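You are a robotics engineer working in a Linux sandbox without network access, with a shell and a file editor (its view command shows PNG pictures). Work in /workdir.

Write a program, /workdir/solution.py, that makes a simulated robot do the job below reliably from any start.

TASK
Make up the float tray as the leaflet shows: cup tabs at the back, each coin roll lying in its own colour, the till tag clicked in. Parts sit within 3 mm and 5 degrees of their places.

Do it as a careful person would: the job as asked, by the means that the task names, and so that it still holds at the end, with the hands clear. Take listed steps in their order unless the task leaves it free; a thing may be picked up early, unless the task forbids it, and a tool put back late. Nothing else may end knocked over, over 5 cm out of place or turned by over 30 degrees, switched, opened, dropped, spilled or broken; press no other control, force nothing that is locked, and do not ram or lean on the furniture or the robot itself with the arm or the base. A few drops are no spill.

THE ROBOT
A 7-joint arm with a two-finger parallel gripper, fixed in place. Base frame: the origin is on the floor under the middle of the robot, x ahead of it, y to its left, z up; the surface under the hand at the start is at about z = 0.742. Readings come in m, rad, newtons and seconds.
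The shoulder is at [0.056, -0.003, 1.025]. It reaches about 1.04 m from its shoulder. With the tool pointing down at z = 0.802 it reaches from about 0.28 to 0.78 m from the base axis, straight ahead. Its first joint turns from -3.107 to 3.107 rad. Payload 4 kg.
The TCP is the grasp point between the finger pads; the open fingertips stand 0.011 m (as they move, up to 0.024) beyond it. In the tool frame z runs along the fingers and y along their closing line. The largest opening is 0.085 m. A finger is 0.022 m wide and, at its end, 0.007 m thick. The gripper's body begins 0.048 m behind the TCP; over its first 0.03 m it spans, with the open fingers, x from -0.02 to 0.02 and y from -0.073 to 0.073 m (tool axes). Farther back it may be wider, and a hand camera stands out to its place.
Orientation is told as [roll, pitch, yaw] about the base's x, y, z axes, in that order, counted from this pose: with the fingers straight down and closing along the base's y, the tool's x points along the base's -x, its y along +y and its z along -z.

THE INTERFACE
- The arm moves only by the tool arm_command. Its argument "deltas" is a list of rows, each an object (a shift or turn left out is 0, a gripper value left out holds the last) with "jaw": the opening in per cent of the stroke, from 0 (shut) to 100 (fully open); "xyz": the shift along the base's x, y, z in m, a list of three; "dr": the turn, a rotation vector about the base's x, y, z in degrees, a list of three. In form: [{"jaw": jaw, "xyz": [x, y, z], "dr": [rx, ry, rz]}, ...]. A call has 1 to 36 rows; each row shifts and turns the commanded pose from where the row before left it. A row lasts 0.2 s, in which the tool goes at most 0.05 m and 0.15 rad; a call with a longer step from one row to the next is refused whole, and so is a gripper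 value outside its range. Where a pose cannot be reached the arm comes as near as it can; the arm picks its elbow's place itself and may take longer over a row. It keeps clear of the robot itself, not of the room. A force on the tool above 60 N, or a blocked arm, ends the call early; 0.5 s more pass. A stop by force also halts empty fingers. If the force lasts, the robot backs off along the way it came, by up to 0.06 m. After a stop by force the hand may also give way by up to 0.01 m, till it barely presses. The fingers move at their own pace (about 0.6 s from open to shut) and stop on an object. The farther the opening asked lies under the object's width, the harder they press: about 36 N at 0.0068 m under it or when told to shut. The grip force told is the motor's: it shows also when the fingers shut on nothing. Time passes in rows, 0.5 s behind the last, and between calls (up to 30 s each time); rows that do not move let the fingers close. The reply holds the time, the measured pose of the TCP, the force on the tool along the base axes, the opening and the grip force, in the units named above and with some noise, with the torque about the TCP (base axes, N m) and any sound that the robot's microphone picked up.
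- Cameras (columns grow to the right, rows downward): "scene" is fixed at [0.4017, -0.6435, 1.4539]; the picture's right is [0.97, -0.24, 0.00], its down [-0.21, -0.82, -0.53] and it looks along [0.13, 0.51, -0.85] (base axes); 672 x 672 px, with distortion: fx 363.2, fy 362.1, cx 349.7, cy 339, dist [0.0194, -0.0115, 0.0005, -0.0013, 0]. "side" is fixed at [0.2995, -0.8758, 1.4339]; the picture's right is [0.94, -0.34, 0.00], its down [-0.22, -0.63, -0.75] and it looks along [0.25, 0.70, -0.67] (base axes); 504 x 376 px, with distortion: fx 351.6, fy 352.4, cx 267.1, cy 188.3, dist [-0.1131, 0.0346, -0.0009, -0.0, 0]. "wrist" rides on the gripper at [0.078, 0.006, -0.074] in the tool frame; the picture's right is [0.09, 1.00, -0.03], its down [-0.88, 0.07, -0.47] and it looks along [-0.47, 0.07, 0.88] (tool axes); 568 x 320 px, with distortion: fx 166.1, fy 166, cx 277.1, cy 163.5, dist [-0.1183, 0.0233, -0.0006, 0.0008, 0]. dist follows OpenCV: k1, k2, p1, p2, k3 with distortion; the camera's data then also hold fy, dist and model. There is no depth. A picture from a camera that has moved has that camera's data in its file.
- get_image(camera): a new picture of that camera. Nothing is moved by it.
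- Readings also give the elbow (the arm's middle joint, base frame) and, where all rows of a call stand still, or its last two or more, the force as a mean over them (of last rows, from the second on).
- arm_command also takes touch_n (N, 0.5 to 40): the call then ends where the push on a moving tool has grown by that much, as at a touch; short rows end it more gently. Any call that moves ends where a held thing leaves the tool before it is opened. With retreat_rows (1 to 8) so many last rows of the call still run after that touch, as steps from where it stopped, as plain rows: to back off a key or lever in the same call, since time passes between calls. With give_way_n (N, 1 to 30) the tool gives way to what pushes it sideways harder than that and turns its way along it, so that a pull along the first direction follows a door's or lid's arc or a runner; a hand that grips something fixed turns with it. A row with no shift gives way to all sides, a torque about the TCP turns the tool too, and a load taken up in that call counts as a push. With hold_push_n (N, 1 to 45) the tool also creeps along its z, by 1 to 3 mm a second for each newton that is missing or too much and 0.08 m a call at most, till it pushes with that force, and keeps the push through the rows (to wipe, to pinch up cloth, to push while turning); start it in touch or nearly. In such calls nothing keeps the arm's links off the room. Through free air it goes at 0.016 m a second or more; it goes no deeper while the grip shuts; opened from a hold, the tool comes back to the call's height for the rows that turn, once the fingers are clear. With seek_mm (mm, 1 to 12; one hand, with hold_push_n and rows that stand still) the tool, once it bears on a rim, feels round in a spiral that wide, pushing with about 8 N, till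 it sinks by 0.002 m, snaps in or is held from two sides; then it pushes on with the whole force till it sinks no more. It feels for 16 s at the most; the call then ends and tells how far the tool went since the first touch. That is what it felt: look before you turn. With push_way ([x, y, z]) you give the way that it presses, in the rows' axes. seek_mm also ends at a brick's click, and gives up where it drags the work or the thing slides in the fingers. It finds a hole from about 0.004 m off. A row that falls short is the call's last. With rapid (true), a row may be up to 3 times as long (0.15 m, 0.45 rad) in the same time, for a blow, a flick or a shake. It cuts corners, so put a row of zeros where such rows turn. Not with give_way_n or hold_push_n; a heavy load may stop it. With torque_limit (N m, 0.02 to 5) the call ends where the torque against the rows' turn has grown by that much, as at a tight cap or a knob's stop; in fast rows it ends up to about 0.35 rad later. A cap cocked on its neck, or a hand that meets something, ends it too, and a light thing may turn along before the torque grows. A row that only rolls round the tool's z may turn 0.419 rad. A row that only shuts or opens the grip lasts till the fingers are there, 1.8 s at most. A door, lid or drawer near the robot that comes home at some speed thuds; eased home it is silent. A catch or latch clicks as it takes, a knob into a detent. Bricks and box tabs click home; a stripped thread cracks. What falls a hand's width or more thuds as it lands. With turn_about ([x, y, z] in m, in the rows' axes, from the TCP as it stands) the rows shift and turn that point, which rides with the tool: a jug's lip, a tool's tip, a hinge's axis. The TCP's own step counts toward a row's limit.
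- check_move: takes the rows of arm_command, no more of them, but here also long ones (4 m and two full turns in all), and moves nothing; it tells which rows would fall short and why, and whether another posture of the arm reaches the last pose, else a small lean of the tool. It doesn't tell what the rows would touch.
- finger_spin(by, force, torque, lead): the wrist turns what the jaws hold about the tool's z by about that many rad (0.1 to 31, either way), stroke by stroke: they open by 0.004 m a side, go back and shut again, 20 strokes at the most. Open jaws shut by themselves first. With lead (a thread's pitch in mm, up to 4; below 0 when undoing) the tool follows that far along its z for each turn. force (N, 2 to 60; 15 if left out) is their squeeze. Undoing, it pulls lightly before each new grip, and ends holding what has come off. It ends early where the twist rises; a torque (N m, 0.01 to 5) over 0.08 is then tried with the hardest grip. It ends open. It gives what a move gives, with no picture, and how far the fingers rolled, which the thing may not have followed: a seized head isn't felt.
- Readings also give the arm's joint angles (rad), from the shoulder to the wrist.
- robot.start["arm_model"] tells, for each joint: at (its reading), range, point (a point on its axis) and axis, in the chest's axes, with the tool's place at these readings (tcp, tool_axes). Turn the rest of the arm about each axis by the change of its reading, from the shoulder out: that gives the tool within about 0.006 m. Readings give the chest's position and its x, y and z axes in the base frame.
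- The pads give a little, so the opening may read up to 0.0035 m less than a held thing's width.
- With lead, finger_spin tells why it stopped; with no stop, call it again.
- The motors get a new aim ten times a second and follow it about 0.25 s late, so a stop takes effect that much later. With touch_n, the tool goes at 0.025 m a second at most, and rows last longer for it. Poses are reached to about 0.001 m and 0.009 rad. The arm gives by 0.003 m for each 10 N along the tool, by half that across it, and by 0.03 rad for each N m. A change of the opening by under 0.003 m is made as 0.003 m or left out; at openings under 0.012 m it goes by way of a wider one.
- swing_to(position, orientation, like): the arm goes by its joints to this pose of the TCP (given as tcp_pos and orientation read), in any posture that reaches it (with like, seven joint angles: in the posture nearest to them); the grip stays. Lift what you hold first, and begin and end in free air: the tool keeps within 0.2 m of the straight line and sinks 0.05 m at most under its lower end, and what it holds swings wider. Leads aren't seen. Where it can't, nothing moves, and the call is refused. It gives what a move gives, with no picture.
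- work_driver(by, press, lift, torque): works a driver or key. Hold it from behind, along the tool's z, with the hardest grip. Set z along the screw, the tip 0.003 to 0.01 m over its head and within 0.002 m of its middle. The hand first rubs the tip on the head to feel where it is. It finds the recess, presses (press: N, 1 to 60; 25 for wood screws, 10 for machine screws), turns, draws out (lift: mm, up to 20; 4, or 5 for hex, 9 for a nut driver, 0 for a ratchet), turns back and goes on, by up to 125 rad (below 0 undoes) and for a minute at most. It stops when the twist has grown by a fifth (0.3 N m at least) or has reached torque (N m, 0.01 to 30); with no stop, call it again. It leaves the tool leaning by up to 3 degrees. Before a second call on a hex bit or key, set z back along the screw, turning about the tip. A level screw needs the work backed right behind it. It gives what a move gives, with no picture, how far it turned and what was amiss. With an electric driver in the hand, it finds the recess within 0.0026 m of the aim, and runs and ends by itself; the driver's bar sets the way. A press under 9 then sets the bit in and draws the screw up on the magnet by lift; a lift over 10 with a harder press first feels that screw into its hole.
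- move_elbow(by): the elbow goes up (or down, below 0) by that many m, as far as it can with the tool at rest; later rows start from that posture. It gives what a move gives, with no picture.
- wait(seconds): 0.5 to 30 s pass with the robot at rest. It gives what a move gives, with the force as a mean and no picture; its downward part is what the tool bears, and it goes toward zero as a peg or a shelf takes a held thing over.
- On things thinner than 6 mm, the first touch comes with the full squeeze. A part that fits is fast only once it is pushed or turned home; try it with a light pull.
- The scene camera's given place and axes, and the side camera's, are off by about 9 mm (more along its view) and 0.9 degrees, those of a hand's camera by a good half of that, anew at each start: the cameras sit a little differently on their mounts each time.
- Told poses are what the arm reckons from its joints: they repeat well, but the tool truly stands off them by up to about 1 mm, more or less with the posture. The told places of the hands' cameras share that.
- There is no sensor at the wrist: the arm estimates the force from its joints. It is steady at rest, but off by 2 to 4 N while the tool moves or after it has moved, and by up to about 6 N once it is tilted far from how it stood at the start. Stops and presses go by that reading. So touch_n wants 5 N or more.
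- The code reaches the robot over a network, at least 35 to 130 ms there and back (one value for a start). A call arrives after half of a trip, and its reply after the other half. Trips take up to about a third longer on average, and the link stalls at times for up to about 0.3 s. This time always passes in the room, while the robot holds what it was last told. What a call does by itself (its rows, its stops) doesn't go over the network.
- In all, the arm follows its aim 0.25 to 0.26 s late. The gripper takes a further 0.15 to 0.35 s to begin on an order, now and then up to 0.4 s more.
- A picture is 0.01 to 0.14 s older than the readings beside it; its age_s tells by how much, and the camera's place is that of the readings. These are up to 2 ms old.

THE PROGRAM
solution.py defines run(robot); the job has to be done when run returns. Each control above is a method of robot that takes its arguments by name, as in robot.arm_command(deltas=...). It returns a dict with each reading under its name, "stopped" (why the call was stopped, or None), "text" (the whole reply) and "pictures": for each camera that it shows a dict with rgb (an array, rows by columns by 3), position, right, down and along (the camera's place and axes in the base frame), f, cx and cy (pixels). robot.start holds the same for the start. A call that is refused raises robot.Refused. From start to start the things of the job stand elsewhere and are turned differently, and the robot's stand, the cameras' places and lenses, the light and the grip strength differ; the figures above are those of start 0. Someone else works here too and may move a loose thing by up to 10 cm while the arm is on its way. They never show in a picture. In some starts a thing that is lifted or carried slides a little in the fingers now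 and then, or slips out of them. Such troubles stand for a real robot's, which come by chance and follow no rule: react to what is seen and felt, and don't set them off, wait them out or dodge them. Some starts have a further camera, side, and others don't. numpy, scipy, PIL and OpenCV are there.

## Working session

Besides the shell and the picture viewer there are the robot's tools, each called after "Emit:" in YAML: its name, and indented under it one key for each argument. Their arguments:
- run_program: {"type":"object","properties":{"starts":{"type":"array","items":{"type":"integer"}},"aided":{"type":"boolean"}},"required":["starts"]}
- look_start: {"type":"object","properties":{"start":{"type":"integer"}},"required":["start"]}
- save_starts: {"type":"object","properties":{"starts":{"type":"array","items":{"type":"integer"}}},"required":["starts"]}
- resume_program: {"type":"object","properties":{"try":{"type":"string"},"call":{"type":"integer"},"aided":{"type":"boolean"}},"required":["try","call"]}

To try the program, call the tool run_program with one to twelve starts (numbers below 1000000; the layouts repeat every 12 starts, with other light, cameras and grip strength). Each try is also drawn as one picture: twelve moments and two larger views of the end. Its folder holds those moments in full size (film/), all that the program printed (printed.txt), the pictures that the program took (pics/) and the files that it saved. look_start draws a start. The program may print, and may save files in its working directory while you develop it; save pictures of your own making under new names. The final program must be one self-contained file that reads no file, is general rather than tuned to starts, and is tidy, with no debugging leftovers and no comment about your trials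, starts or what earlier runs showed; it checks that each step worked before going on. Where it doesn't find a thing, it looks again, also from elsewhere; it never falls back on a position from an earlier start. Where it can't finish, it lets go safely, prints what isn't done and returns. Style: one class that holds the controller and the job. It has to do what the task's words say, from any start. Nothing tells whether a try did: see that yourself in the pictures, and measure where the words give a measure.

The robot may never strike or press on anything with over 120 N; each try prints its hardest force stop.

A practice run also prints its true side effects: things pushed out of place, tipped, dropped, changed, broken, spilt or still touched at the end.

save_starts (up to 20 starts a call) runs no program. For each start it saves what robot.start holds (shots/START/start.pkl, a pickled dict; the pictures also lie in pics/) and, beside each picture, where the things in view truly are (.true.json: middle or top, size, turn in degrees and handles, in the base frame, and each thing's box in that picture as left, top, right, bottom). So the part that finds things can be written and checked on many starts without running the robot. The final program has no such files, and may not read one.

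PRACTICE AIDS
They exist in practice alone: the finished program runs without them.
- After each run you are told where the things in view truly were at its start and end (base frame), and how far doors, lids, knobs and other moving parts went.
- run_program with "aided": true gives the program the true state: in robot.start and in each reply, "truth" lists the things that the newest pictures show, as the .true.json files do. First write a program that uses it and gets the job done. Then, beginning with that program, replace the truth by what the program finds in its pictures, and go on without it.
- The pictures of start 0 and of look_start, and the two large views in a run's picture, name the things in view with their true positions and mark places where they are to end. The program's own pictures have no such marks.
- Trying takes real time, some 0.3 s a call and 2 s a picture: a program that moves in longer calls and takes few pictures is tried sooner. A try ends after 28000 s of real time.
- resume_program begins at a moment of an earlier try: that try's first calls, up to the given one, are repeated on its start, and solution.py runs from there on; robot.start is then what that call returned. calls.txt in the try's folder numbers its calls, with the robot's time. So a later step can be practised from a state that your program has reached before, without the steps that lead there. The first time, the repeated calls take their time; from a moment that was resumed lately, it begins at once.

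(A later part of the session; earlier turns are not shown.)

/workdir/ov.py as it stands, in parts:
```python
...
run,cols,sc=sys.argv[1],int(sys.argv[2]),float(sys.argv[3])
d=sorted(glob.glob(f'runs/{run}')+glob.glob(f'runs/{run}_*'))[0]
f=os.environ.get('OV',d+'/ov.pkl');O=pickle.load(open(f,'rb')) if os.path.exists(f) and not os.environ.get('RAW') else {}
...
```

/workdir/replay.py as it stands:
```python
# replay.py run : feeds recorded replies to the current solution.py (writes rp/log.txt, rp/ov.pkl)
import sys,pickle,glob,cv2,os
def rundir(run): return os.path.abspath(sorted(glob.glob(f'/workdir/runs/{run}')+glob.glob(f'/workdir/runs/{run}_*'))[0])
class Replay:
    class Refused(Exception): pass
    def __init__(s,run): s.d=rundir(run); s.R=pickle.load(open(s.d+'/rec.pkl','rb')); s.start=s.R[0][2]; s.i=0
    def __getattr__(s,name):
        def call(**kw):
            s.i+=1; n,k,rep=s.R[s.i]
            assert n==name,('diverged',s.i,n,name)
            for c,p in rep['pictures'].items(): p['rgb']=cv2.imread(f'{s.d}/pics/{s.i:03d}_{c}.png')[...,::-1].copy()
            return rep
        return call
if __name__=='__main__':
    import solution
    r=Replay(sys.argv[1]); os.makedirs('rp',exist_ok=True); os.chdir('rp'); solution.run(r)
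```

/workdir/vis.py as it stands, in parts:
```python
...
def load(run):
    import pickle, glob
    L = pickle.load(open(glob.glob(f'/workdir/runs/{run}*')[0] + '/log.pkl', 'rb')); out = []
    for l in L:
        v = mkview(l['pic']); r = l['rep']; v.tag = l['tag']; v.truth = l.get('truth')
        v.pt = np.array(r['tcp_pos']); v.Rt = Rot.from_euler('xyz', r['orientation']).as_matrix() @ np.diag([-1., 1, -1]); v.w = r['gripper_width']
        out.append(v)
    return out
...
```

```bash
cd /workdir && head -130 runs/007_start5/log.txt | cut -c1-200
```

```text
   1    8.0  * swing [[0.48 0 1.022] [0 0 3.142] [0 0.3 0 1.6 0 1.25 0]] p=[0.4806, 0.0002, 1.0219] F=[0.6, 0.1, 1.3] w=0.0853 g=0.0 
   1    8.0 take_posture() -> None 
   3   10.0     align [v3] x=[  2.    7.9   0.   -0.    0.  -41.9  92.3] share=0.69 n=132
   3   10.0     align [v3] x=[  0.2   4.    0.    0.    0.  -12.6 107. ] share=0.40 n=78
   3   10.0  spot_tray(v3) -> [<566.5 -82.0 742.0|-0.0 0.0 0.6> 0.001092] 
  19   35.2    align [v5 v7 v10 v13 v16 v19] x=[  0.6   0.1   4.2  -0.    0.   -0.5 -13.9   0.8  -1.2   0.1  -2.7  -1.1   1.5] share=0.75 n=958
  19   35.2    align [v5 v7 v10 v13 v16 v19 v5 v7] x=[-0.2  0.2  0.6 -0.  -0.  -3.3 -4.2  0.3 -0.2  0.7 -1.  -1.5  3.6] share=0.64 n=1706
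  19   35.2 calibrate() -> True 
  19   35.2 CAL tray <567.0 -81.7 746.8|-0.0 0.0 0.4> unit 1.0725 mount <1.1 -1.4 0.8|-0.2 -0.2 0.3> f 192
  27   50.1 survey() -> None 
  27   50.1   best_guess(teal bundle) -> [[0.8584 <480.0 -474.0 746.8|0.0 0.0 12.0>] [0.7744 <480.0 -471.0 746.8|0.0 0.0 18.0>] [0.01535 <624.0 258.0 746.8|0.0 0.0 -12.0>] [0.01214 <585.0 204.0 746.8|
  27   50.1   best_guess(brown bundle) -> [[0.7572 <447.0 -333.0 746.8|0.0 0.0 18.0>] [0.4899 <741.0 123.0 746.8|0.0 0.0 84.0>] [0.44 <633.0 -348.0 746.8|0.0 0.0 72.0>] [0.3983 <531.0 327.0 746.8|0.0 
  27   50.1   best_guess(violet bundle) -> [[0.6404 <498.0 -549.0 746.8|0.0 0.0 18.0>] [0.4205 <603.0 57.0 746.8|0.0 0.0 84.0>] [0.4056 <582.0 222.0 746.8|0.0 0.0 -90.0>] [0.3811 <690.0 171.0 746.8|0.
  27   50.1   best_guess(pink bundle) -> [[0.8454 <465.0 -402.0 746.8|0.0 0.0 12.0>] [0.7488 <462.0 -399.0 746.8|0.0 0.0 12.0>] [0.01444 <600.0 90.0 746.8|0.0 0.0 -54.0>] [0 <240.0 -780.0 746.8|0.0 0.
  30   58.7       align [v30] x=[ 0.  -0.  -0.   0.   0.  -9.4] share=0.46 n=69
  30   58.7    refine(divider 1 [v30] <470.0 -440.5 755.4|0.0 0.0 14.0>) -> [<470.0 -440.5 755.4|0.0 0.0 13.5> 0.4631] 
  30   58.7   inspect(divider 1 <472.5 -438.0 746.8|0.0 0.0 13.1>) -> [<470.0 -440.5 755.4|0.0 0.0 13.5> [v30]] 
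  30   58.7  find(divider 1) -> [<470.0 -440.5 755.4|0.0 0.0 13.5> [v30]] 
  33   62.8      align [v33] x=[-0.   0.3 -0.  -0.   0.  -0.1] share=0.33 n=49
  33   62.8   refine(divider 1 [v33] <470.0 -440.5 755.4|0.0 0.0 13.5> [3 2]) -> [<469.9 -440.3 755.4|-0.0 0.0 13.5> 0.3289] 
  33   62.8  pick(divider 1 <470.0 -440.5 755.4|0.0 0.0 13.5> [v30]) -> None 
  37   68.4       align [v37] x=[ 0.   0.  -0.  -0.  -0.  -8.9] share=0.44 n=66
  37   68.4    refine(divider 1 [v37] <452.0 -367.0 755.4|0.0 0.0 14.0>) -> [<452.0 -367.0 755.4|-0.0 -0.0 13.5> 0.443] 
  37   68.4   inspect(divider 1 <456.0 -367.5 746.8|0.0 0.0 13.1>) -> None 
  41   74.3       align [v41] x=[ 0.   0.  -0.  -0.   0.  -7.5] share=0.49 n=74
  41   74.3    refine(divider 1 [v41] <486.5 -514.0 755.4|0.0 0.0 14.0>) -> [<486.5 -514.0 755.4|-0.0 0.0 13.6> 0.4933] 
  41   74.3   inspect(divider 1 <489.0 -511.5 746.8|0.0 0.0 13.1>) -> [<486.5 -514.0 755.4|-0.0 0.0 13.6> [v41]] 
  41   74.3  find(divider 1) -> [<486.5 -514.0 755.4|-0.0 0.0 13.6> [v41]] 
  44   78.4      align [v44] x=[ 0.   0.3 -0.  -0.   0.  -5. ] share=0.27 n=40
  44   78.4   refine(divider 1 [v44] <486.5 -514.0 755.4|-0.0 0.0 13.6> [3 2]) -> [<486.4 -513.7 755.4|-0.0 0.0 13.3> 0.2685] 
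  44   78.4  pick(divider 1 <486.5 -514.0 755.4|-0.0 0.0 13.6> [v41]) -> None 
  48   84.0       align [v48] x=[ 0.   0.2  0.  -0.   0.  -7.6] share=0.43 n=63
  48   84.0    refine(divider 1 [v48] <488.0 -514.0 755.4|0.0 0.0 14.0>) -> [<487.9 -513.8 755.4|-0.0 0.0 13.6> 0.4286] 
  48   84.0   inspect(divider 1 <489.0 -511.5 746.8|0.0 0.0 13.1>) -> None 
  52   89.4       align [v52] x=[ 0.   0.   0.  -0.  -0.  -8.7] share=0.47 n=70
  52   89.4    refine(divider 1 [v52] <470.0 -440.5 755.4|0.0 0.0 14.0>) -> [<470.0 -440.5 755.4|-0.0 -0.0 13.5> 0.4698] 
  52   89.4   inspect(divider 1 <472.5 -438.0 746.8|0.0 0.0 13.1>) -> [<470.0 -440.5 755.4|-0.0 -0.0 13.5> [v52]] 
  52   89.4  find(divider 1) -> [<470.0 -440.5 755.4|-0.0 -0.0 13.5> [v52]] 
  55   93.5      align [v55] x=[ 0.   0.3 -0.  -0.  -0.  -0.6] share=0.42 n=64
  55   93.5   refine(divider 1 [v55] <470.0 -440.5 755.4|-0.0 -0.0 13.5> [3 2]) -> [<469.9 -440.2 755.4|-0.0 -0.0 13.5> 0.4211] 
  55   93.5      align [v52 v55] x=[-0.   0.1  0.1  0.  -0.   2.5] share=0.45 n=134
  55   93.5   refine(divider 1 [v52 v55] <470.0 -440.5 755.4|-0.0 -0.0 13.5> [3 2]) -> [<470.0 -440.4 755.4|0.0 -0.0 13.6> 0.4452] 
  58   98.7   * arm_c [7] p=[0.4696, -0.4403, 0.8165] F=[0.6, 1.3, 0.3] w=0.016 g=0.1 
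  59  100.0   * arm_c [] p=[0.4696, -0.4403, 0.8168] F=[0.4, 1.5, 0.5] w=0.0032 g=89.3 !! mean force: [0.49, 1.35, 0.41]
  59  100.0  pick(divider 1 <470.0 -440.5 755.4|-0.0 -0.0 13.5> [v52]) -> <0.3 -0.0 61.4|-0.0 -0.0 180.0> 
  64  107.7      align [v64] x=[ 0.9 -0.5  0.   0.  -0.  -1. ] share=0.58 n=134
  64  107.7   follow_tray(v64) -> True 
  66  109.4      align [v66] x=[-0.  -0.1  0.   0.  -0.   1.4] share=0.80 n=157
  66  109.4   follow_tray(v66) -> True 
  66  109.4      align [v66] x=[ 2.   0.4 -0.   0.  -0.   3.9] share=0.83 n=53
  66  109.4   check_hold(divider 1 v66 <0.3 -0.0 61.4|-0.0 -0.0 180.0>) -> <2.4 0.4 61.4|-0.0 0.0 -179.8> 
  68  115.6   * arm_c [7] p=[0.5658, -0.1512, 0.8138] F=[-0.3, -0.9, -0.2] w=0.0032 g=89.2 !! stopped in row 18: the force on the tool changed by as much as was asked; the commanded pose now lies on t
  70  116.9   * arm_c [] p=[0.566, -0.1509, 0.8137] F=[-0.2, -0.4, -0.6] w=0.0127 g=0.0 !! mean force: [-0.27, -0.43, -0.46]
  71  118.7  place(divider 1 <0.3 -0.0 61.4|-0.0 -0.0 180.0>) -> True 
  75  123.9      align [v75] x=[-0.1 -0.6 -0.   0.   0.  -2. ] share=0.71 n=147
  75  123.9   follow_tray(v75) -> True 
  75  123.9      align [v75] x=[-0.  -0.1  0.   0.   0.  -1.2] share=0.88 n=128
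  75  123.9   refine(divider 1 [v75] <568.1 -151.6 752.0|-0.0 0.0 0.3>) -> [<568.1 -151.6 752.0|-0.0 0.0 0.2> 0.8828] 
  75  123.9  seated(divider 1) -> True DBG [<-0.0 -0.1 0.0|0.0 0.0 -0.1> 0.8828]
  75  123.9 fit(divider 1) -> True 
  87  141.8       align [v87] x=[ 0.   0.3 -0.  -0.  -0.  -8.6] share=0.51 n=56
  87  141.8    refine(divider 2 [v87] <447.0 -369.0 755.4|0.0 0.0 14.0>) -> [<446.9 -368.7 755.4|-0.0 -0.0 13.5> 0.5138] 
  87  141.8   inspect(divider 2 <472.5 -438.0 746.8|0.0 0.0 13.1>) -> [<446.9 -368.7 755.4|-0.0 -0.0 13.5> [v87]] 
  87  141.8  find(divider 2) -> [<446.9 -368.7 755.4|-0.0 -0.0 13.5> [v87]] 
  90  145.8      align [v90] x=[ 0.   0.7 -0.  -0.   0.  -2.2] share=0.45 n=67
  90  145.8   refine(divider 2 [v90] <446.9 -368.7 755.4|-0.0 -0.0 13.5> [3 2]) -> [<446.8 -368.1 755.4|-0.0 0.0 13.4> 0.4497] 
  90  145.8      align [v87 v90] x=[-0.   0.2  0.  -0.  -0.   4.9] share=0.46 n=118
  90  145.8   refine(divider 2 [v87 v90] <446.9 -368.7 755.4|-0.0 -0.0 13.5> [3 2]) -> [<446.9 -368.5 755.4|-0.0 -0.0 13.8> 0.4591] 
  92  149.3   * arm_c [7] p=[0.4462, -0.3681, 0.8169] F=[0.9, 0.1, 1.0] w=0.016 g=0.2 
  93  150.7   * arm_c [] p=[0.4464, -0.3682, 0.8172] F=[0.4, 0.3, 0.5] w=0.0032 g=89.0 !! mean force: [0.61, 0.19, 0.5]
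  93  150.7  pick(divider 2 <446.9 -368.7 755.4|-0.0 -0.0 13.5> [v87]) -> <0.4 -0.0 61.8|-0.0 -0.0 180.0> 
  98  157.9      align [v98] x=[ 0.4  0.6  0.   0.  -0.  -1. ] share=0.61 n=129
  98  157.9   follow_tray(v98) -> True 
 100  159.6      align [v100] x=[-0.2 -0.5  0.   0.  -0.   0.1] share=0.75 n=133
 100  159.6   follow_tray(v100) -> True 
 100  159.6      align [v100] x=[-0.1  0.4 -0.   0.  -0.   3.8] share=0.85 n=53
 100  159.6   check_hold(divider 2 v100 <0.4 -0.0 61.8|-0.0 -0.0 180.0>) -> <0.3 0.4 61.8|-0.0 0.0 -179.8> 
 102  163.3   * arm_c [7] p=[0.5687, -0.1818, 0.8561] F=[1.4, 0.3, 2.5] w=0.0032 g=89.2 !! stopped in row 6: the force on the tool changed by as much as was asked; the commanded pose now lies on the r
 104  164.6   * arm_c [] p=[0.5677, -0.1819, 0.8552] F=[0.4, 0.6, -0.1] w=0.0127 g=0.1 !! mean force: [0.69, 0.53, 0.88]
 105  166.4  place(divider 2 <0.4 -0.0 61.8|-0.0 -0.0 180.0>) -> True 
 108  170.0      align [v108] x=[ 0.1  0.2 -0.   0.   0.   0.5] share=0.77 n=135
 108  170.0   follow_tray(v108) -> True 
 108  170.0      align [v108] x=[ 0.  -0.4  0.   0.  -0.   2.9] share=0.71 n=103
 108  170.0   refine(divider 2 [v108] <568.5 -182.3 752.0|-0.0 0.0 0.3>) -> [<568.5 -182.8 752.0|-0.0 0.0 0.4> 0.7103] 
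 108  170.0  seated(divider 2) -> True DBG [<0.0 -0.4 0.0|0.0 -0.0 0.2> 0.7103]
 108  170.0 fit(divider 2) -> True 
 112  175.9       align [v112] x=[-0.   1.8 -0.  -0.  -0.  13.2] share=0.22 n=33
 112  175.9    refine(divider 3 [v112] <455.0 -371.5 755.4|0.0 0.0 12.0>) -> [<454.6 -369.7 755.4|-0.0 -0.0 12.8> 0.2215] 
 112  175.9   inspect(divider 3 <456.0 -367.5 746.8|0.0 0.0 13.1>) -> None 
 116  181.8       align [v116] x=[ 0.   0.1 -0.  -0.   0.  -7.7] share=0.45 n=67
 116  181.8    refine(divider 3 [v116] <486.5 -514.0 755.4|0.0 0.0 14.0>) -> [<486.5 -513.9 755.4|-0.0 0.0 13.6> 0.4497] 
 116  181.8   inspect(divider 3 <489.0 -511.5 746.8|0.0 0.0 13.1>) -> None 
 128  201.2       align [v128] x=[0. 0. 0. 0. 0. 0.] share=0.00 n=0
 128  201.2    refine(divider 3 [v128] <108.0 -243.0 755.4|0.0 0.0 -90.0>) -> [<108.0 -243.0 755.4|0.0 0.0 -90.0> 0] 
 128  201.2   inspect(divider 3 <472.5 -438.0 746.8|0.0 0.0 13.1>) -> None 
 137  218.0   survey() -> None 
 137  218.0   best_guess(teal bundle) -> [[0.8452 <480.0 -474.0 746.8|0.0 0.0 12.0>] [0.7587 <480.0 -471.0 746.8|0.0 0.0 18.0>] [0.01754 <645.0 258.0 746.8|0.0 0.0 -24.0>] [0.009249 <567.0 261.0 746.8
 137  218.0   best_guess(brown bundle) -> [[0.7989 <486.0 -324.0 746.8|0.0 0.0 18.0>] [0.7451 <486.0 -318.0 746.8|0.0 0.0 12.0>] [0.4606 <741.0 123.0 746.8|0.0 0.0 84.0>] [0.4002 <531.0 327.0 746.8|0.
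 137  218.0   best_guess(violet bundle) -> [[0.6727 <501.0 -546.0 746.8|0.0 0.0 18.0>] [0.4439 <603.0 57.0 746.8|0.0 0.0 84.0>] [0.4168 <711.0 147.0 746.8|0.0 0.0 18.0>] [0.4091 <612.0 219.0 746.8|0.0
 137  218.0   best_guess(pink bundle) -> [[0.8325 <465.0 -402.0 746.8|0.0 0.0 12.0>] [0.755 <462.0 -396.0 746.8|0.0 0.0 12.0>] [0.02673 <732.0 210.0 746.8|0.0 0.0 -66.0>] [0 <240.0 -780.0 746.8|0.0 0.
 148  238.4       align [v148] x=[ 0.  -2.5 -0.   0.  -0.   6.8] share=0.17 n=26
 148  238.4    refine(divider 3 [v148] <453.0 -363.0 755.4|0.0 0.0 12.0>) -> [<453.5 -365.5 755.4|0.0 -0.0 12.4> 0.1745] 
 148  238.4   inspect(divider 3 <472.5 -438.0 746.8|0.0 0.0 -175.4>) -> None 
 152  244.1       align [v152] x=[-0.  0.  0.  0.  0. -8.] share=0.51 n=75
 152  244.1    refine(divider 3 [v152] <492.5 -512.5 755.4|0.0 0.0 14.0>) -> [<492.5 -512.5 755.4|0.0 0.0 13.5> 0.5102] 
 152  244.1   inspect(divider 3 <490.5 -510.0 746.8|0.0 0.0 -175.4>) -> [<492.5 -512.5 755.4|0.0 0.0 13.5> [v152]] 
 152  244.1  find(divider 3) -> [<492.5 -512.5 755.4|0.0 0.0 13.5> [v152]] 
 155  248.3      align [v155] x=[ 0.   0.5 -0.  -0.   0.  -2.4] share=0.31 n=46
 155  248.3   refine(divider 3 [v155] <492.5 -512.5 755.4|0.0 0.0 13.5> [3 2]) -> [<492.4 -512.0 755.4|-0.0 0.0 13.4> 0.3108] 
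 155  248.3  pick(divider 3 <492.5 -512.5 755.4|0.0 0.0 13.5> [v152]) -> None 
 159  254.1       align [v159] x=[-0.  -0.2 -0.   0.  -0.  -6.3] share=0.49 n=73
 159  254.1    refine(divider 3 [v159] <491.0 -512.5 755.4|0.0 0.0 14.0>) -> [<491.0 -512.7 755.4|0.0 -0.0 13.6> 0.4899] 
 159  254.1   inspect(divider 3 <490.5 -510.0 746.8|0.0 0.0 -175.4>) -> [<491.0 -512.7 755.4|0.0 -0.0 13.6> [v159]] 
 159  254.1  find(divider 3) -> [<491.0 -512.7 755.4|0.0 -0.0 13.6> [v159]] 
 162  258.4      align [v162] x=[-0.   0.  -0.  -0.  -0.   0.4] share=0.29 n=43
 162  258.4   refine(divider 3 [v162] <491.0 -512.7 755.4|0.0 -0.0 13.6> [3 2]) -> [<491.0 -512.7 755.4|0.0 -0.0 13.7> 0.2886] 
 162  258.4  pick(divider 3 <491.0 -512.7 755.4|0.0 -0.0 13.6> [v159]) -> None 
 174  275.0       align [v174] x=[ 0.   1.9 -0.  -0.  -0.  -6.7] share=0.22 n=31
 174  275.0    refine(divider 3 [v174] <453.0 -363.0 755.4|0.0 0.0 14.0>) -> [<452.5 -361.1 755.4|-0.0 -0.0 13.6> 0.2214] 
 174  275.0   inspect(divider 3 <475.5 -363.0 746.8|0.0 0.0 -175.4>) -> None 
 186  294.7       align [v186] x=[0. 0. 0. 0. 0. 0.] share=0.00 n=0
 186  294.7    refine(divider 3 [v186] <108.0 -238.5 755.4|0.0 0.0 -90.0>) -> [<108.0 -238.5 755.4|0.0 0.0 -90.0> 0] 
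 186  294.7   inspect(divider 3 <472.5 -438.0 746.8|0.0 0.0 -175.4>) -> None 
 190  302.9       align [v190] x=[ 0.   0.3  0.  -0.   0.  -6.5] share=0.49 n=75
 190  302.9    refine(divider 3 [v190] <488.0 -514.0 755.4|0.0 0.0 14.0>) -> [<487.9 -513.7 755.4|-0.0 0.0 13.6> 0.4934] 
 190  302.9   inspect(divider 3 <490.5 -510.0 746.8|0.0 0.0 -175.4>) -> [<487.9 -513.7 755.4|-0.0 0.0 13.6> [v190]] 
 190  302.9  find(divider 3) -> [<487.9 -513.7 755.4|-0.0 0.0 13.6> [v190]] 
 193  307.2      align [v193] x=[ 0.   0.7 -0.  -0.   0.  -3.2] share=0.32 n=47
 193  307.2   refine(divider 3 [v193] <487.9 -513.7 755.4|-0.0 0.0 13.6> [3 2]) -> [<487.8 -513.1 755.4|-0.0 0.0 13.4> 0.3154] 
 193  307.2  pick(divider 3 <487.9 -513.7 755.4|-0.0 0.0 13.6> [v190]) -> None 
```

```bash
cd /workdir && sed -n 131,530p runs/007_start5/log.txt | grep -E "arm_c|seated|check_hold|pick\(|follow_tray.*False|None|tell_front" | sed -e 's/!! mean force.*//' -e 's/the force on the tool changed.*/TOUCH/' | cut -c1-190
```

```text
 202  320.9   * arm_c [7] p=[0.48, -0.4754, 0.833] F=[0.2, -0.6, -0.4] w=0.0275 g=0.0 
 203  322.3   * arm_c [] p=[0.4801, -0.4753, 0.8331] F=[0.3, -0.6, 0.0] w=0.0152 g=94.3 
 203  322.3  pick(teal bundle <480.8 -475.8 755.1|0.0 0.0 13.7> [v197]) -> <0.3 -0.0 78.1|-0.0 0.2 180.0> 
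 208  330.1   check_hold(teal bundle v208 <0.3 -0.0 78.1|-0.0 0.2 180.0>) -> <1.8 0.3 78.9|-0.1 -1.0 -180.0> 
 210  338.1   * arm_c [7] p=[0.5673, -0.1349, 0.831] F=[0.0, 0.7, 0.9] w=0.0152 g=94.7 
 212  339.3   * arm_c [] p=[0.5672, -0.1349, 0.8309] F=[0.1, 0.6, 1.1] w=0.0187 g=0.2 
 217  346.3  seated(teal bundle) -> True DBG [<-0.5 0.3 -0.1|0.0 0.0 -0.4> 0.5033]
 225  358.6   * arm_c [7] p=[0.4845, -0.3185, 0.8376] F=[0.0, 0.4, 2.2] w=0.0285 g=0.1 
 226  360.0   * arm_c [] p=[0.4845, -0.3184, 0.8375] F=[0.1, 0.3, 2.1] w=0.0152 g=94.3 
 226  360.0  pick(brown bundle <485.0 -319.5 755.1|0.0 -0.0 13.6> [v221]) -> <-0.2 -0.0 82.6|-0.0 0.3 180.0> 
 231  367.0   check_hold(brown bundle v231 <-0.2 -0.0 82.6|-0.0 0.3 180.0>) -> <0.0 0.5 83.8|-0.0 0.1 -179.9> 
 234  376.7   * arm_c [7] p=[0.5679, -0.1666, 0.8423] F=[1.0, 2.2, 1.1] w=0.0152 g=94.8 !! stopped in row 28: TOUCH
 236  378.0   * arm_c [] p=[0.5681, -0.1665, 0.8424] F=[1.5, 2.1, 0.5] w=0.0187 g=0.0 
 241  385.0  seated(brown bundle) -> True DBG [<0.1 -0.3 -0.1|0.0 -0.0 -0.5> 0.6447]
 249  398.1   * arm_c [7] p=[0.4989, -0.55, 0.8417] F=[1.2, -0.3, 0.4] w=0.0275 g=0.0 
 250  399.5   * arm_c [] p=[0.4989, -0.55, 0.8416] F=[1.2, -0.4, 0.4] w=0.0152 g=94.7 
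 250  399.5  pick(violet bundle <500.9 -549.6 755.3|0.0 -0.0 13.6> [v245]) -> <-6.0 0.0 86.4|0.0 5.4 180.0> 
 255  407.7   check_hold(violet bundle v255 <-6.0 0.0 86.4|0.0 5.4 180.0>) -> <-6.0 0.0 86.4|0.0 5.4 180.0> 
 257  413.3   * arm_c [7] p=[0.5659, -0.197, 0.8812] F=[0.9, -0.6, 3.1] w=0.0152 g=94.6 !! stopped in row 17: TOUCH
 259  414.6   * arm_c [] p=[0.5662, -0.197, 0.8803] F=[1.6, -0.5, 1.4] w=0.0187 g=0.1 
 263  419.8  seated(violet bundle) -> True DBG [<0.0 1.6 0.0|-0.0 0.0 -1.3> 0.2739]
 272  433.9   * arm_c [7] p=[0.4627, -0.4025, 0.8359] F=[1.4, 1.7, 0.3] w=0.028 g=0.0 
 273  435.3   * arm_c [] p=[0.4628, -0.4025, 0.836] F=[1.0, 1.3, 0.6] w=0.0152 g=94.4 
 273  435.3  pick(pink bundle <462.1 -403.2 755.3|0.0 0.0 13.6> [v267]) -> <-0.1 -0.0 81.2|-0.0 -0.2 -180.0> 
 278  442.5   check_hold(pink bundle v278 <-0.1 -0.0 81.2|-0.0 -0.2 -180.0>) -> <1.2 0.5 83.3|-0.1 -0.6 -179.9> 
 280  448.3   * arm_c [7] p=[0.5688, -0.2282, 0.8759] F=[1.2, -0.1, 2.8] w=0.0152 g=94.7 !! stopped in row 18: TOUCH
 282  449.6   * arm_c [] p=[0.5692, -0.2273, 0.8752] F=[2.1, -0.5, 0.1] w=0.0192 g=0.0 
 286  455.0  seated(pink bundle) -> True DBG [<-0.0 3.8 0.0|-0.0 0.0 0.4> 0.2517]
 295  469.6 survey() -> None 
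 300  478.8    tell_front(purple cup <637.0 134.4 746.4|-0.0 -0.0 -4.2> v298) -> [<636.9 134.4 745.9|-0.0 -0.0 -4.0> [v298 v300]] 
 306  487.7   * arm_c [7] p=[0.6764, 0.1315, 0.8065] F=[1.4, 1.7, 0.6] w=0.0155 g=0.1 
 307  489.1   * arm_c [] p=[0.6765, 0.1315, 0.8068] F=[1.5, 1.7, 0.8] w=0.0045 g=90.9 
 307  489.1  pick(purple cup <636.9 134.4 745.9|-0.0 -0.0 -4.0> [v298 v300]) -> <0.1 -40.0 61.2|0.1 -0.0 -90.0> 
 312  495.9   check_hold(purple cup v312 <0.1 -40.0 61.2|0.1 -0.0 -90.0>) -> <0.9 -39.8 62.0|0.7 -0.0 -89.9> 
 315  503.8   * arm_c [7] p=[0.65, 0.0465, 0.8139] F=[1.2, 0.4, 1.0] w=0.0045 g=90.8 
 317  505.1   * arm_c [] p=[0.6502, 0.0465, 0.8141] F=[1.3, 0.4, 1.4] w=0.0127 g=0.6 
 322  514.3  seated(purple cup) -> True DBG [<1.5 -0.2 -0.0|0.0 -0.0 -0.7> 0.7656]
 328  525.0    tell_front(red cup <481.2 179.2 746.4|-0.0 -0.0 11.4> v326) -> [<481.4 179.3 745.7|0.0 -0.0 11.4> [v326 v328]] 
 334  533.8   * arm_c [7] p=[0.5199, 0.1876, 0.8061] F=[1.2, 0.5, 0.7] w=0.0165 g=0.6 
 335  535.2   * arm_c [] p=[0.52, 0.1876, 0.8063] F=[1.3, 0.5, 0.6] w=0.0045 g=90.7 
 335  535.2  pick(red cup <481.4 179.3 745.7|0.0 -0.0 11.4> [v326 v328]) -> <-0.8 -40.0 61.1|0.2 0.0 -90.0> 
 340  542.6   check_hold(red cup v340 <-0.8 -40.0 61.1|0.2 0.0 -90.0>) -> <-0.2 -39.8 61.8|0.5 -0.0 -89.9> 
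 342  549.0   * arm_c [7] p=[0.6506, -0.0187, 0.8137] F=[2.0, 1.0, -1.5] w=0.0045 g=90.9 
 344  550.2   * arm_c [] p=[0.6507, -0.0187, 0.8136] F=[2.1, 0.9, -1.1] w=0.0127 g=0.1 
 349  559.4  seated(red cup) -> True DBG [<0.8 -0.7 -0.2|-0.0 -0.0 -0.9> 0.7323]
 355  571.2    tell_front(yellow cup <485.7 373.3 746.7|0.0 -0.0 140.7> v353) -> [<485.9 373.3 745.9|-0.0 0.0 140.7> [v353 v355]] 
 361  580.0   * arm_c [7] p=[0.4549, 0.399, 0.8069] F=[1.8, 0.4, 0.6] w=0.0155 g=0.1 
 362  581.4   * arm_c [] p=[0.4549, 0.399, 0.807] F=[1.5, 0.3, 0.6] w=0.0045 g=90.8 
 362  581.4  pick(yellow cup <485.9 373.3 745.9|-0.0 0.0 140.7> [v353 v355]) -> <-0.4 40.0 61.2|-0.1 0.0 90.0> 
 367  591.2   check_hold(yellow cup v367 <-0.4 40.0 61.2|-0.1 0.0 90.0>) -> <0.2 39.6 61.3|0.1 -0.0 90.0> 
 370  599.1   * arm_c [7] p=[0.6507, -0.085, 0.8129] F=[1.4, 0.8, -0.1] w=0.0045 g=90.8 
 372  600.4   * arm_c [] p=[0.6506, -0.0849, 0.813] F=[1.5, 0.9, 0.4] w=0.0127 g=0.1 
 377  609.6   follow_tray(v377) -> False 
 377  609.6  seated(yellow cup) -> True DBG [<0.2 -0.3 -0.1|-0.0 -0.0 -0.4> 0.7422]
 383  621.7    tell_front(green cup <703.9 325.2 746.6|0.0 -0.0 -34.5> v381) -> None 
 383  621.7   inspect(green cup <708.0 321.0 746.8|0.0 0.0 -36.0>) -> None 
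 384  623.7    * arm_c [] p=[0.7025, 0.3247, 0.8765] F=[1.0, 0.5, 0.1] w=0.0848 g=0.1 !! out of reach, approached as far as the arm can: row 3 (row 3: joint 4 at its end (1 is at the shoulde
 387  625.5    tell_front(green cup <708.7 322.5 746.7|-0.0 0.0 144.9> v385) -> [<708.8 322.3 746.4|-0.0 0.0 144.7> [v385 v387]] 
 392  633.0   * arm_c [7] p=[0.6752, 0.3442, 0.8062] F=[2.1, 0.5, 0.1] w=0.016 g=0.0 
 393  634.4   * arm_c [] p=[0.6758, 0.3446, 0.807] F=[1.2, 0.9, 0.3] w=0.0045 g=90.1 
 393  634.4  pick(green cup <708.8 322.3 746.4|-0.0 0.0 144.7> [v385 v387]) -> <-1.4 40.0 61.1|-1.9 -0.0 90.0> 
 398  644.4   follow_tray(v398) -> False 
 398  644.4   check_hold(green cup v398 <-1.4 40.0 61.1|-1.9 -0.0 90.0>) -> <-1.4 39.7 61.7|-2.3 -0.0 90.0> 
 400  650.7   * arm_c [7] p=[0.5622, 0.0482, 0.8132] F=[1.0, -0.3, -0.2] w=0.0045 g=90.7 
 402  652.0   * arm_c [] p=[0.5623, 0.0483, 0.8134] F=[1.0, -0.4, 0.3] w=0.0127 g=0.0 
 407  661.2  seated(green cup) -> True DBG [<1.1 0.1 -0.3|-0.0 -0.0 -0.0> 0.8203]
 413  672.1    tell_front(blue cup <661.6 222.6 746.6|0.0 -0.0 -1.9> v411) -> [<661.8 222.7 745.9|0.0 -0.0 -1.8> [v411 v413]] 
 419  680.9   * arm_c [7] p=[0.7012, 0.2214, 0.8061] F=[0.8, 1.3, 0.3] w=0.0155 g=0.0 
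 420  682.3   * arm_c [] p=[0.7015, 0.2209, 0.8069] F=[1.1, 0.7, 0.7] w=0.0045 g=90.4 
 420  682.3  pick(blue cup <661.8 222.7 745.9|0.0 -0.0 -1.8> [v411 v413]) -> <0.1 -40.0 61.4|0.3 0.0 -90.0> 
 425  689.9   check_hold(blue cup v425 <0.1 -40.0 61.4|0.3 0.0 -90.0>) -> <0.1 -39.9 62.0|0.7 -0.0 -89.9> 
 427  696.2   * arm_c [7] p=[0.562, -0.0205, 0.8136] F=[1.1, 0.4, -0.1] w=0.0045 g=90.5 
 429  697.5   * arm_c [] p=[0.5623, -0.0205, 0.8141] F=[1.2, 0.5, 0.3] w=0.0127 g=0.1 
 434  706.8  seated(blue cup) -> True DBG [<0.4 -0.4 -0.3|0.0 -0.0 -1.2> 0.7717]
 440  718.1    tell_front(orange cup <542.8 265.6 746.7|0.0 -0.0 -30.9> v438) -> [<543.0 265.8 746.1|0.0 -0.0 -30.9> [v438 v440]] 
 443  721.4  pick(orange cup <543.0 265.8 746.1|0.0 -0.0 -30.9> [v438 v440]) -> None 
 453  739.5    tell_front(orange cup <477.8 268.7 746.7|0.0 -0.0 -30.1> v451) -> [<478.0 268.8 746.1|0.0 -0.0 -30.2> [v451 v453]] 
 459  748.4   * arm_c [7] p=[0.5124, 0.2486, 0.806] F=[1.0, 0.0, 1.0] w=0.016 g=0.1 
 460  749.8   * arm_c [] p=[0.5124, 0.2486, 0.8062] F=[0.9, 0.0, 1.1] w=0.0045 g=90.9 
 460  749.8  pick(orange cup <478.0 268.8 746.1|0.0 -0.0 -30.2> [v451 v453]) -> <0.4 -40.0 60.4|-0.1 0.0 -90.0> 
 465  757.6   follow_tray(v465) -> False 
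 465  757.6   check_hold(orange cup v465 <0.4 -40.0 60.4|-0.1 0.0 -90.0>) -> <1.2 -39.8 61.4|-0.1 -0.1 -89.9> 
 467  763.9   * arm_c [7] p=[0.5629, -0.0879, 0.8129] F=[0.9, 1.2, 0.6] w=0.0045 g=90.7 
 469  765.5   * arm_c [] p=[0.563, -0.088, 0.813] F=[0.9, 1.2, 1.0] w=0.0127 g=0.3 
 474  774.7  seated(orange cup) -> True DBG [<0.6 -0.1 -0.0|-0.0 0.0 0.2> 0.6875]
 483  788.9 survey() -> None 
 493  805.6   * arm_c [7] p=[0.7808, 0.1493, 0.7896] F=[1.7, 0.2, -1.6] w=0.0395 g=0.1 
 494  807.0   * arm_c [] p=[0.7809, 0.1493, 0.7898] F=[1.6, 0.2, -1.5] w=0.0305 g=94.6 
 494  807.0  pick(purple roll <782.6 148.5 755.0|-0.0 0.0 -7.7> [v486]) -> <-1.9 0.0 35.3|0.0 6.9 -180.0> 
 499  814.2   follow_tray(v499) -> False 
 499  814.2   check_hold(purple roll v499 <-1.9 0.0 35.3|0.0 6.9 -180.0>) -> <-1.9 0.0 35.3|0.0 6.9 -180.0> 
 501  820.1   * arm_c [7] p=[0.6074, 0.0464, 0.8044] F=[2.4, 1.0, -1.0] w=0.0305 g=95.4 !! stopped in row 17: TOUCH
 503  821.4   * arm_c [] p=[0.6082, 0.046, 0.8048] F=[2.4, 0.8, 1.3] w=0.0345 g=0.1 
 508  828.4  seated(purple roll) -> True DBG [<0.2 0.9 -0.1|0.0 0.0 -0.8> 0.24]
 519  845.9   * arm_c [7] p=[0.7531, -0.0071, 0.7864] F=[-0.6, -0.3, -0.1] w=0.0335 g=0.0 
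 520  847.3   * arm_c [] p=[0.7532, -0.0071, 0.7868] F=[-0.4, -0.2, 0.3] w=0.0248 g=94.7 
 520  847.3  pick(red roll <753.3 -7.6 755.2|0.0 -0.0 -8.6> [v512]) -> <0.4 -0.0 32.0|-0.0 -0.4 -180.0> 
 525  854.3   follow_tray(v525) -> False 
 525  854.3   check_hold(red roll v525 <0.4 -0.0 32.0|-0.0 -0.4 -180.0>) -> <0.4 -0.0 32.0|-0.0 -0.4 -180.0> 
 527  860.5   * arm_c [7] p=[0.6103, -0.0194, 0.7882] F=[0.8, 0.0, 1.0] w=0.0248 g=94.2 
 529  861.8   * arm_c [] p=[0.6093, -0.0189, 0.7877] F=[1.0, 0.1, 2.8] w=0.0288 g=0.1 
 534  869.0   follow_tray(v534) -> False 
 534  869.0  seated(red roll) -> True DBG [<-2.4 -0.8 -0.1|0.0 -0.0 -2.9> 0.3659]
 545  887.0   * arm_c [7] p=[0.7893, 0.2541, 0.7877] F=[1.0, 0.4, -0.6] w=0.0387 g=0.1 
 546  888.2   * arm_c [] p=[0.7897, 0.2555, 0.7894] F=[-1.1, 1.7, 1.4] w=0.0293 g=95.0 
 546  888.2  pick(yellow roll <794.8 253.5 755.3|-0.0 -0.0 -7.4> [v538]) -> <-4.0 0.0 34.7|0.0 15.6 180.0> 
 551  896.2   follow_tray(v551) -> False 
 551  896.2   check_hold(yellow roll v551 <-4.0 0.0 34.7|0.0 15.6 180.0>) -> <-4.0 0.0 34.7|0.0 15.6 180.0> 
 554  903.9   * arm_c [7] p=[0.6047, -0.083, 0.7986] F=[0.6, 0.1, -1.3] w=0.0293 g=94.6 !! stopped in row 19: TOUCH
 556  905.4   * arm_c [] p=[0.6053, -0.0836, 0.7988] F=[0.0, -2.2, 0.3] w=0.0307 g=0.0 
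 561  912.4   follow_tray(v561) -> False 
 561  912.4  seated(yellow roll) -> True DBG [<2.3 -2.9 0.0|0.0 0.0 -0.3> 0.2949]
 572  929.9   * arm_c [7] p=[0.7754, 0.0986, 0.786] F=[2.0, -0.7, 0.9] w=0.0325 g=0.1 
 573  931.3   * arm_c [] p=[0.7755, 0.0985, 0.7868] F=[1.6, -0.4, 1.3] w=0.0227 g=95.2 
 573  931.3  pick(green roll <776.8 98.2 755.1|0.0 0.0 -7.5> [v565]) -> <-0.7 0.0 32.1|0.0 3.3 -180.0> 
 578  938.9   check_hold(green roll v578 <-0.7 0.0 32.1|0.0 3.3 -180.0>) -> <-0.7 0.0 32.1|0.0 3.3 -180.0> 
 581  946.7   * arm_c [7] p=[0.5204, 0.0464, 0.7884] F=[0.3, 0.4, 0.8] w=0.0227 g=95.3 
 583  948.0   * arm_c [] p=[0.5203, 0.0466, 0.7875] F=[0.0, 0.9, 2.0] w=0.0265 g=0.1 
```

```bash
cd /workdir && python3 ov.py 007 2 1.4 30 33 650 654 663 668 614 618
```

```text
Traceback (most recent call last):
  File "/workdir/ov.py", line 8, in <module>
    im=cv2.imread(sorted(glob.glob(f'{d}/pics/{int(n):03d}_*.png'))[-1])
                  ~~~~~~~~~~~~~~~~~~~~~~~~~~~~~~~~~~~~~~~~~~~~~~~~~^^^^
IndexError: list index out of range
```

View /workdir/v/m.png

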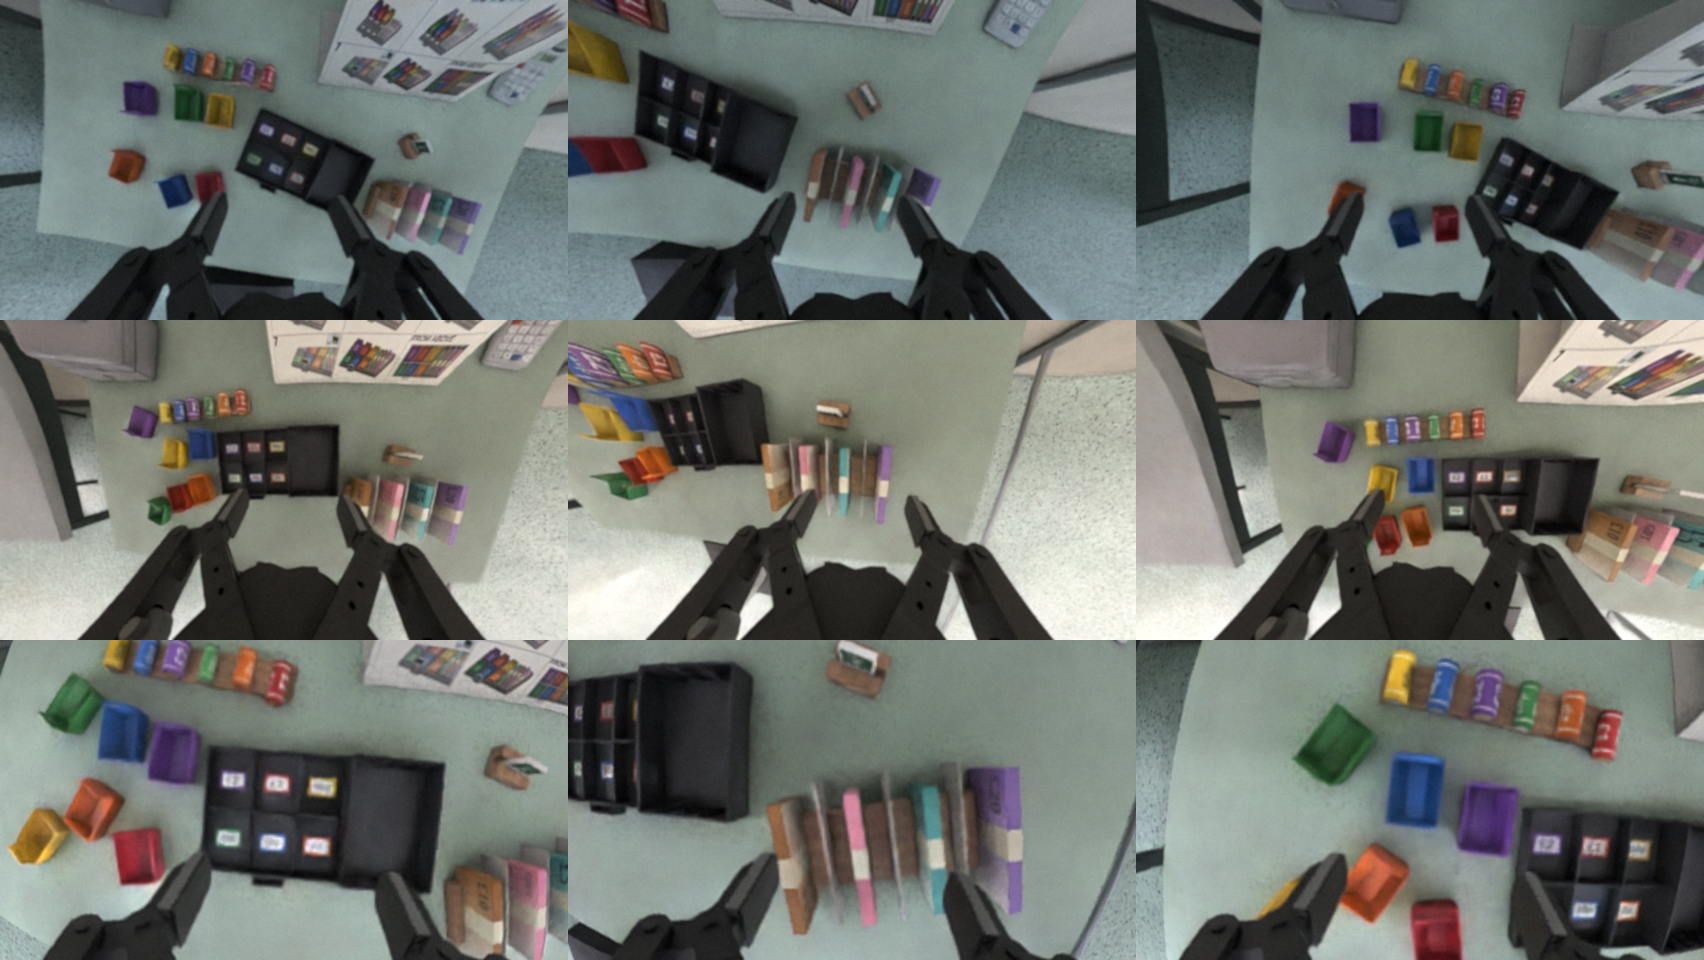

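```bash
cd /workdir && ls runs/007_start5/pics/*.png | sed 's/.*\///;s/_wrist.png//' | tr '\n' ' '; python3 ov.py 007 2 1.4 30 33 650 655 663 668 614 618 2>/dev/null || python3 ov.py 007 2 1.4 30 33 650 653 663 668 614 618
```

```text
000_scene.png 000_side.png 000 004 006 009 012 016 020 024 026 029 031 034 038 042 047 052 055 060 065 069 080 082 086 093 098 102 107 111 120 122 126 131 136 140 145 149 154 158 160 162 164 168 172 177 181 184 189 192 196 201 205 210 214 218 223 226 231 233 243 246 252 257 259 268 272 278 283 285 294 297 302 306 308 318 321 327 330 332 334 336 339 342 345 354 358 365 369 371 374 384 387 393 398 400 403 412 417 423 427 429 431 434 437 445 448 455 459 461 464 473 477 483 487 489 492 496 501 503 506 515 518 525 528 530 532 534 537 541 551 554 560 564 568 577 581 587 591 595 604 608 615 619 623 632 636 642 647 651 660 663 669 674 676 679 681 683 685 688 690 694 698 702 707 711 720 725 731 Traceback (most recent call last):
  File "/workdir/ov.py", line 8, in <module>
    im=cv2.imread(sorted(glob.glob(f'{d}/pics/{int(n):03d}_*.png'))[-1])
                  ~~~~~~~~~~~~~~~~~~~~~~~~~~~~~~~~~~~~~~~~~~~~~~~~~^^^^
IndexError: list index out of range
```

View /workdir/v/m.png

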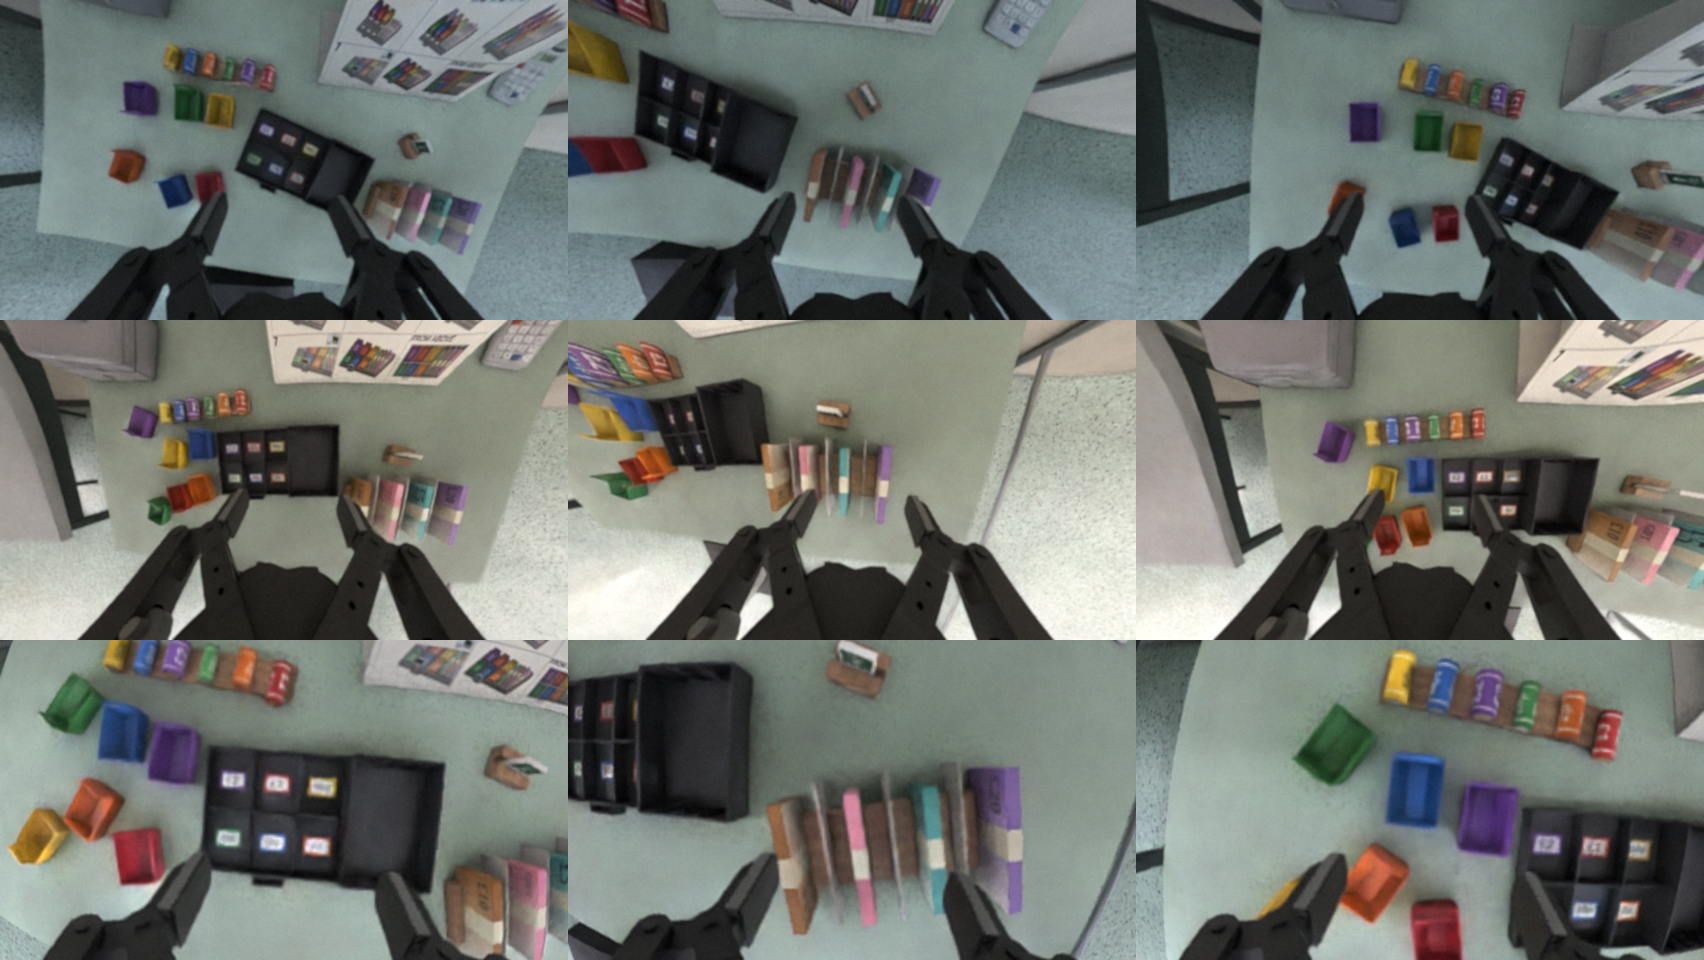

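```bash
cd /workdir && head -14 runs/007_start5/calls.txt | cut -c1-200; tail -3 runs/007_start5/calls.txt | cut -c1-200; cat > picmap.py <<'E'
import glob,pickle,os,functools
def rundir(run): return os.path.abspath(sorted(glob.glob(f'/workdir/runs/{run}')+glob.glob(f'/workdir/runs/{run}_*')+glob.glob('/workdir/runs/'+run.replace('_','_start')))[0])
@functools.lru_cache(None)
def picmap(d):
    R=pickle.load(open(d+'/rec.pkl','rb'))
    fs=[f for f in glob.glob(d+'/pics/*.png')]
    fs=sorted(fs,key=lambda f:int(os.path.basename(f).split('_')[0]))
    idx=[i for i,(n,k,r) in enumerate(R) if n=='get_image']
    return dict(zip(idx,fs[len(fs)-len(idx):]))
E
python3 - <<'E'
import re
s=open('ov.py').read()
s=s.replace("d=sorted(glob.glob(f'runs/{run}')+glob.glob(f'runs/{run}_*'))[0]","from picmap import *\nd=rundir(run)\nif os.path.exists('v/m.png'): os.remove('v/m.png')")
s=s.replace("sorted(glob.glob(f'{d}/pics/{int(n):03d}_*.png'))[-1]","picmap(d)[int(n)]")
open('ov.py','w').write(s)
s=open('replay.py').read()
s=re.sub(r"def rundir.*\n","from picmap import *\n",s)
s=s.replace("f'{s.d}/pics/{s.i:03d}_{c}.png'","picmap(s.d)[s.i]")
open('replay.py','w').write(s)
E
python3 -c "
from picmap import *
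print(list(picmap(rundir('007')))[-14:])"; python3 ov.py 007 2 1.4 30 33 650 655 663 668 614 618 ||python3 ov.py 007 2 1.4 30 33 650 654 663 668 614 618
```

```text
1 8.0 s swing_to
2 10.0 s arm_command
3 10.1 s get_image
4 12.2 s arm_command
5 12.3 s get_image
6 16.5 s arm_command
7 16.6 s get_image
8 19.0 s arm_command
9 20.6 s arm_command
10 20.7 s get_image
11 22.4 s arm_command
12 25.8 s arm_command
13 25.9 s get_image
14 29.3 s arm_command
672 1106.0 s arm_command
673 1107.6 s arm_command
674 1107.7 s get_image
[623, 625, 627, 629, 632, 634, 638, 642, 646, 650, 654, 663, 668, 674]Traceback (most recent call last):
  File "/workdir/ov.py", line 10, in <module>
    im=cv2.imread(picmap(d)[int(n)])
                  ~~~~~~~~~^^^^^^^^
KeyError: 655
```

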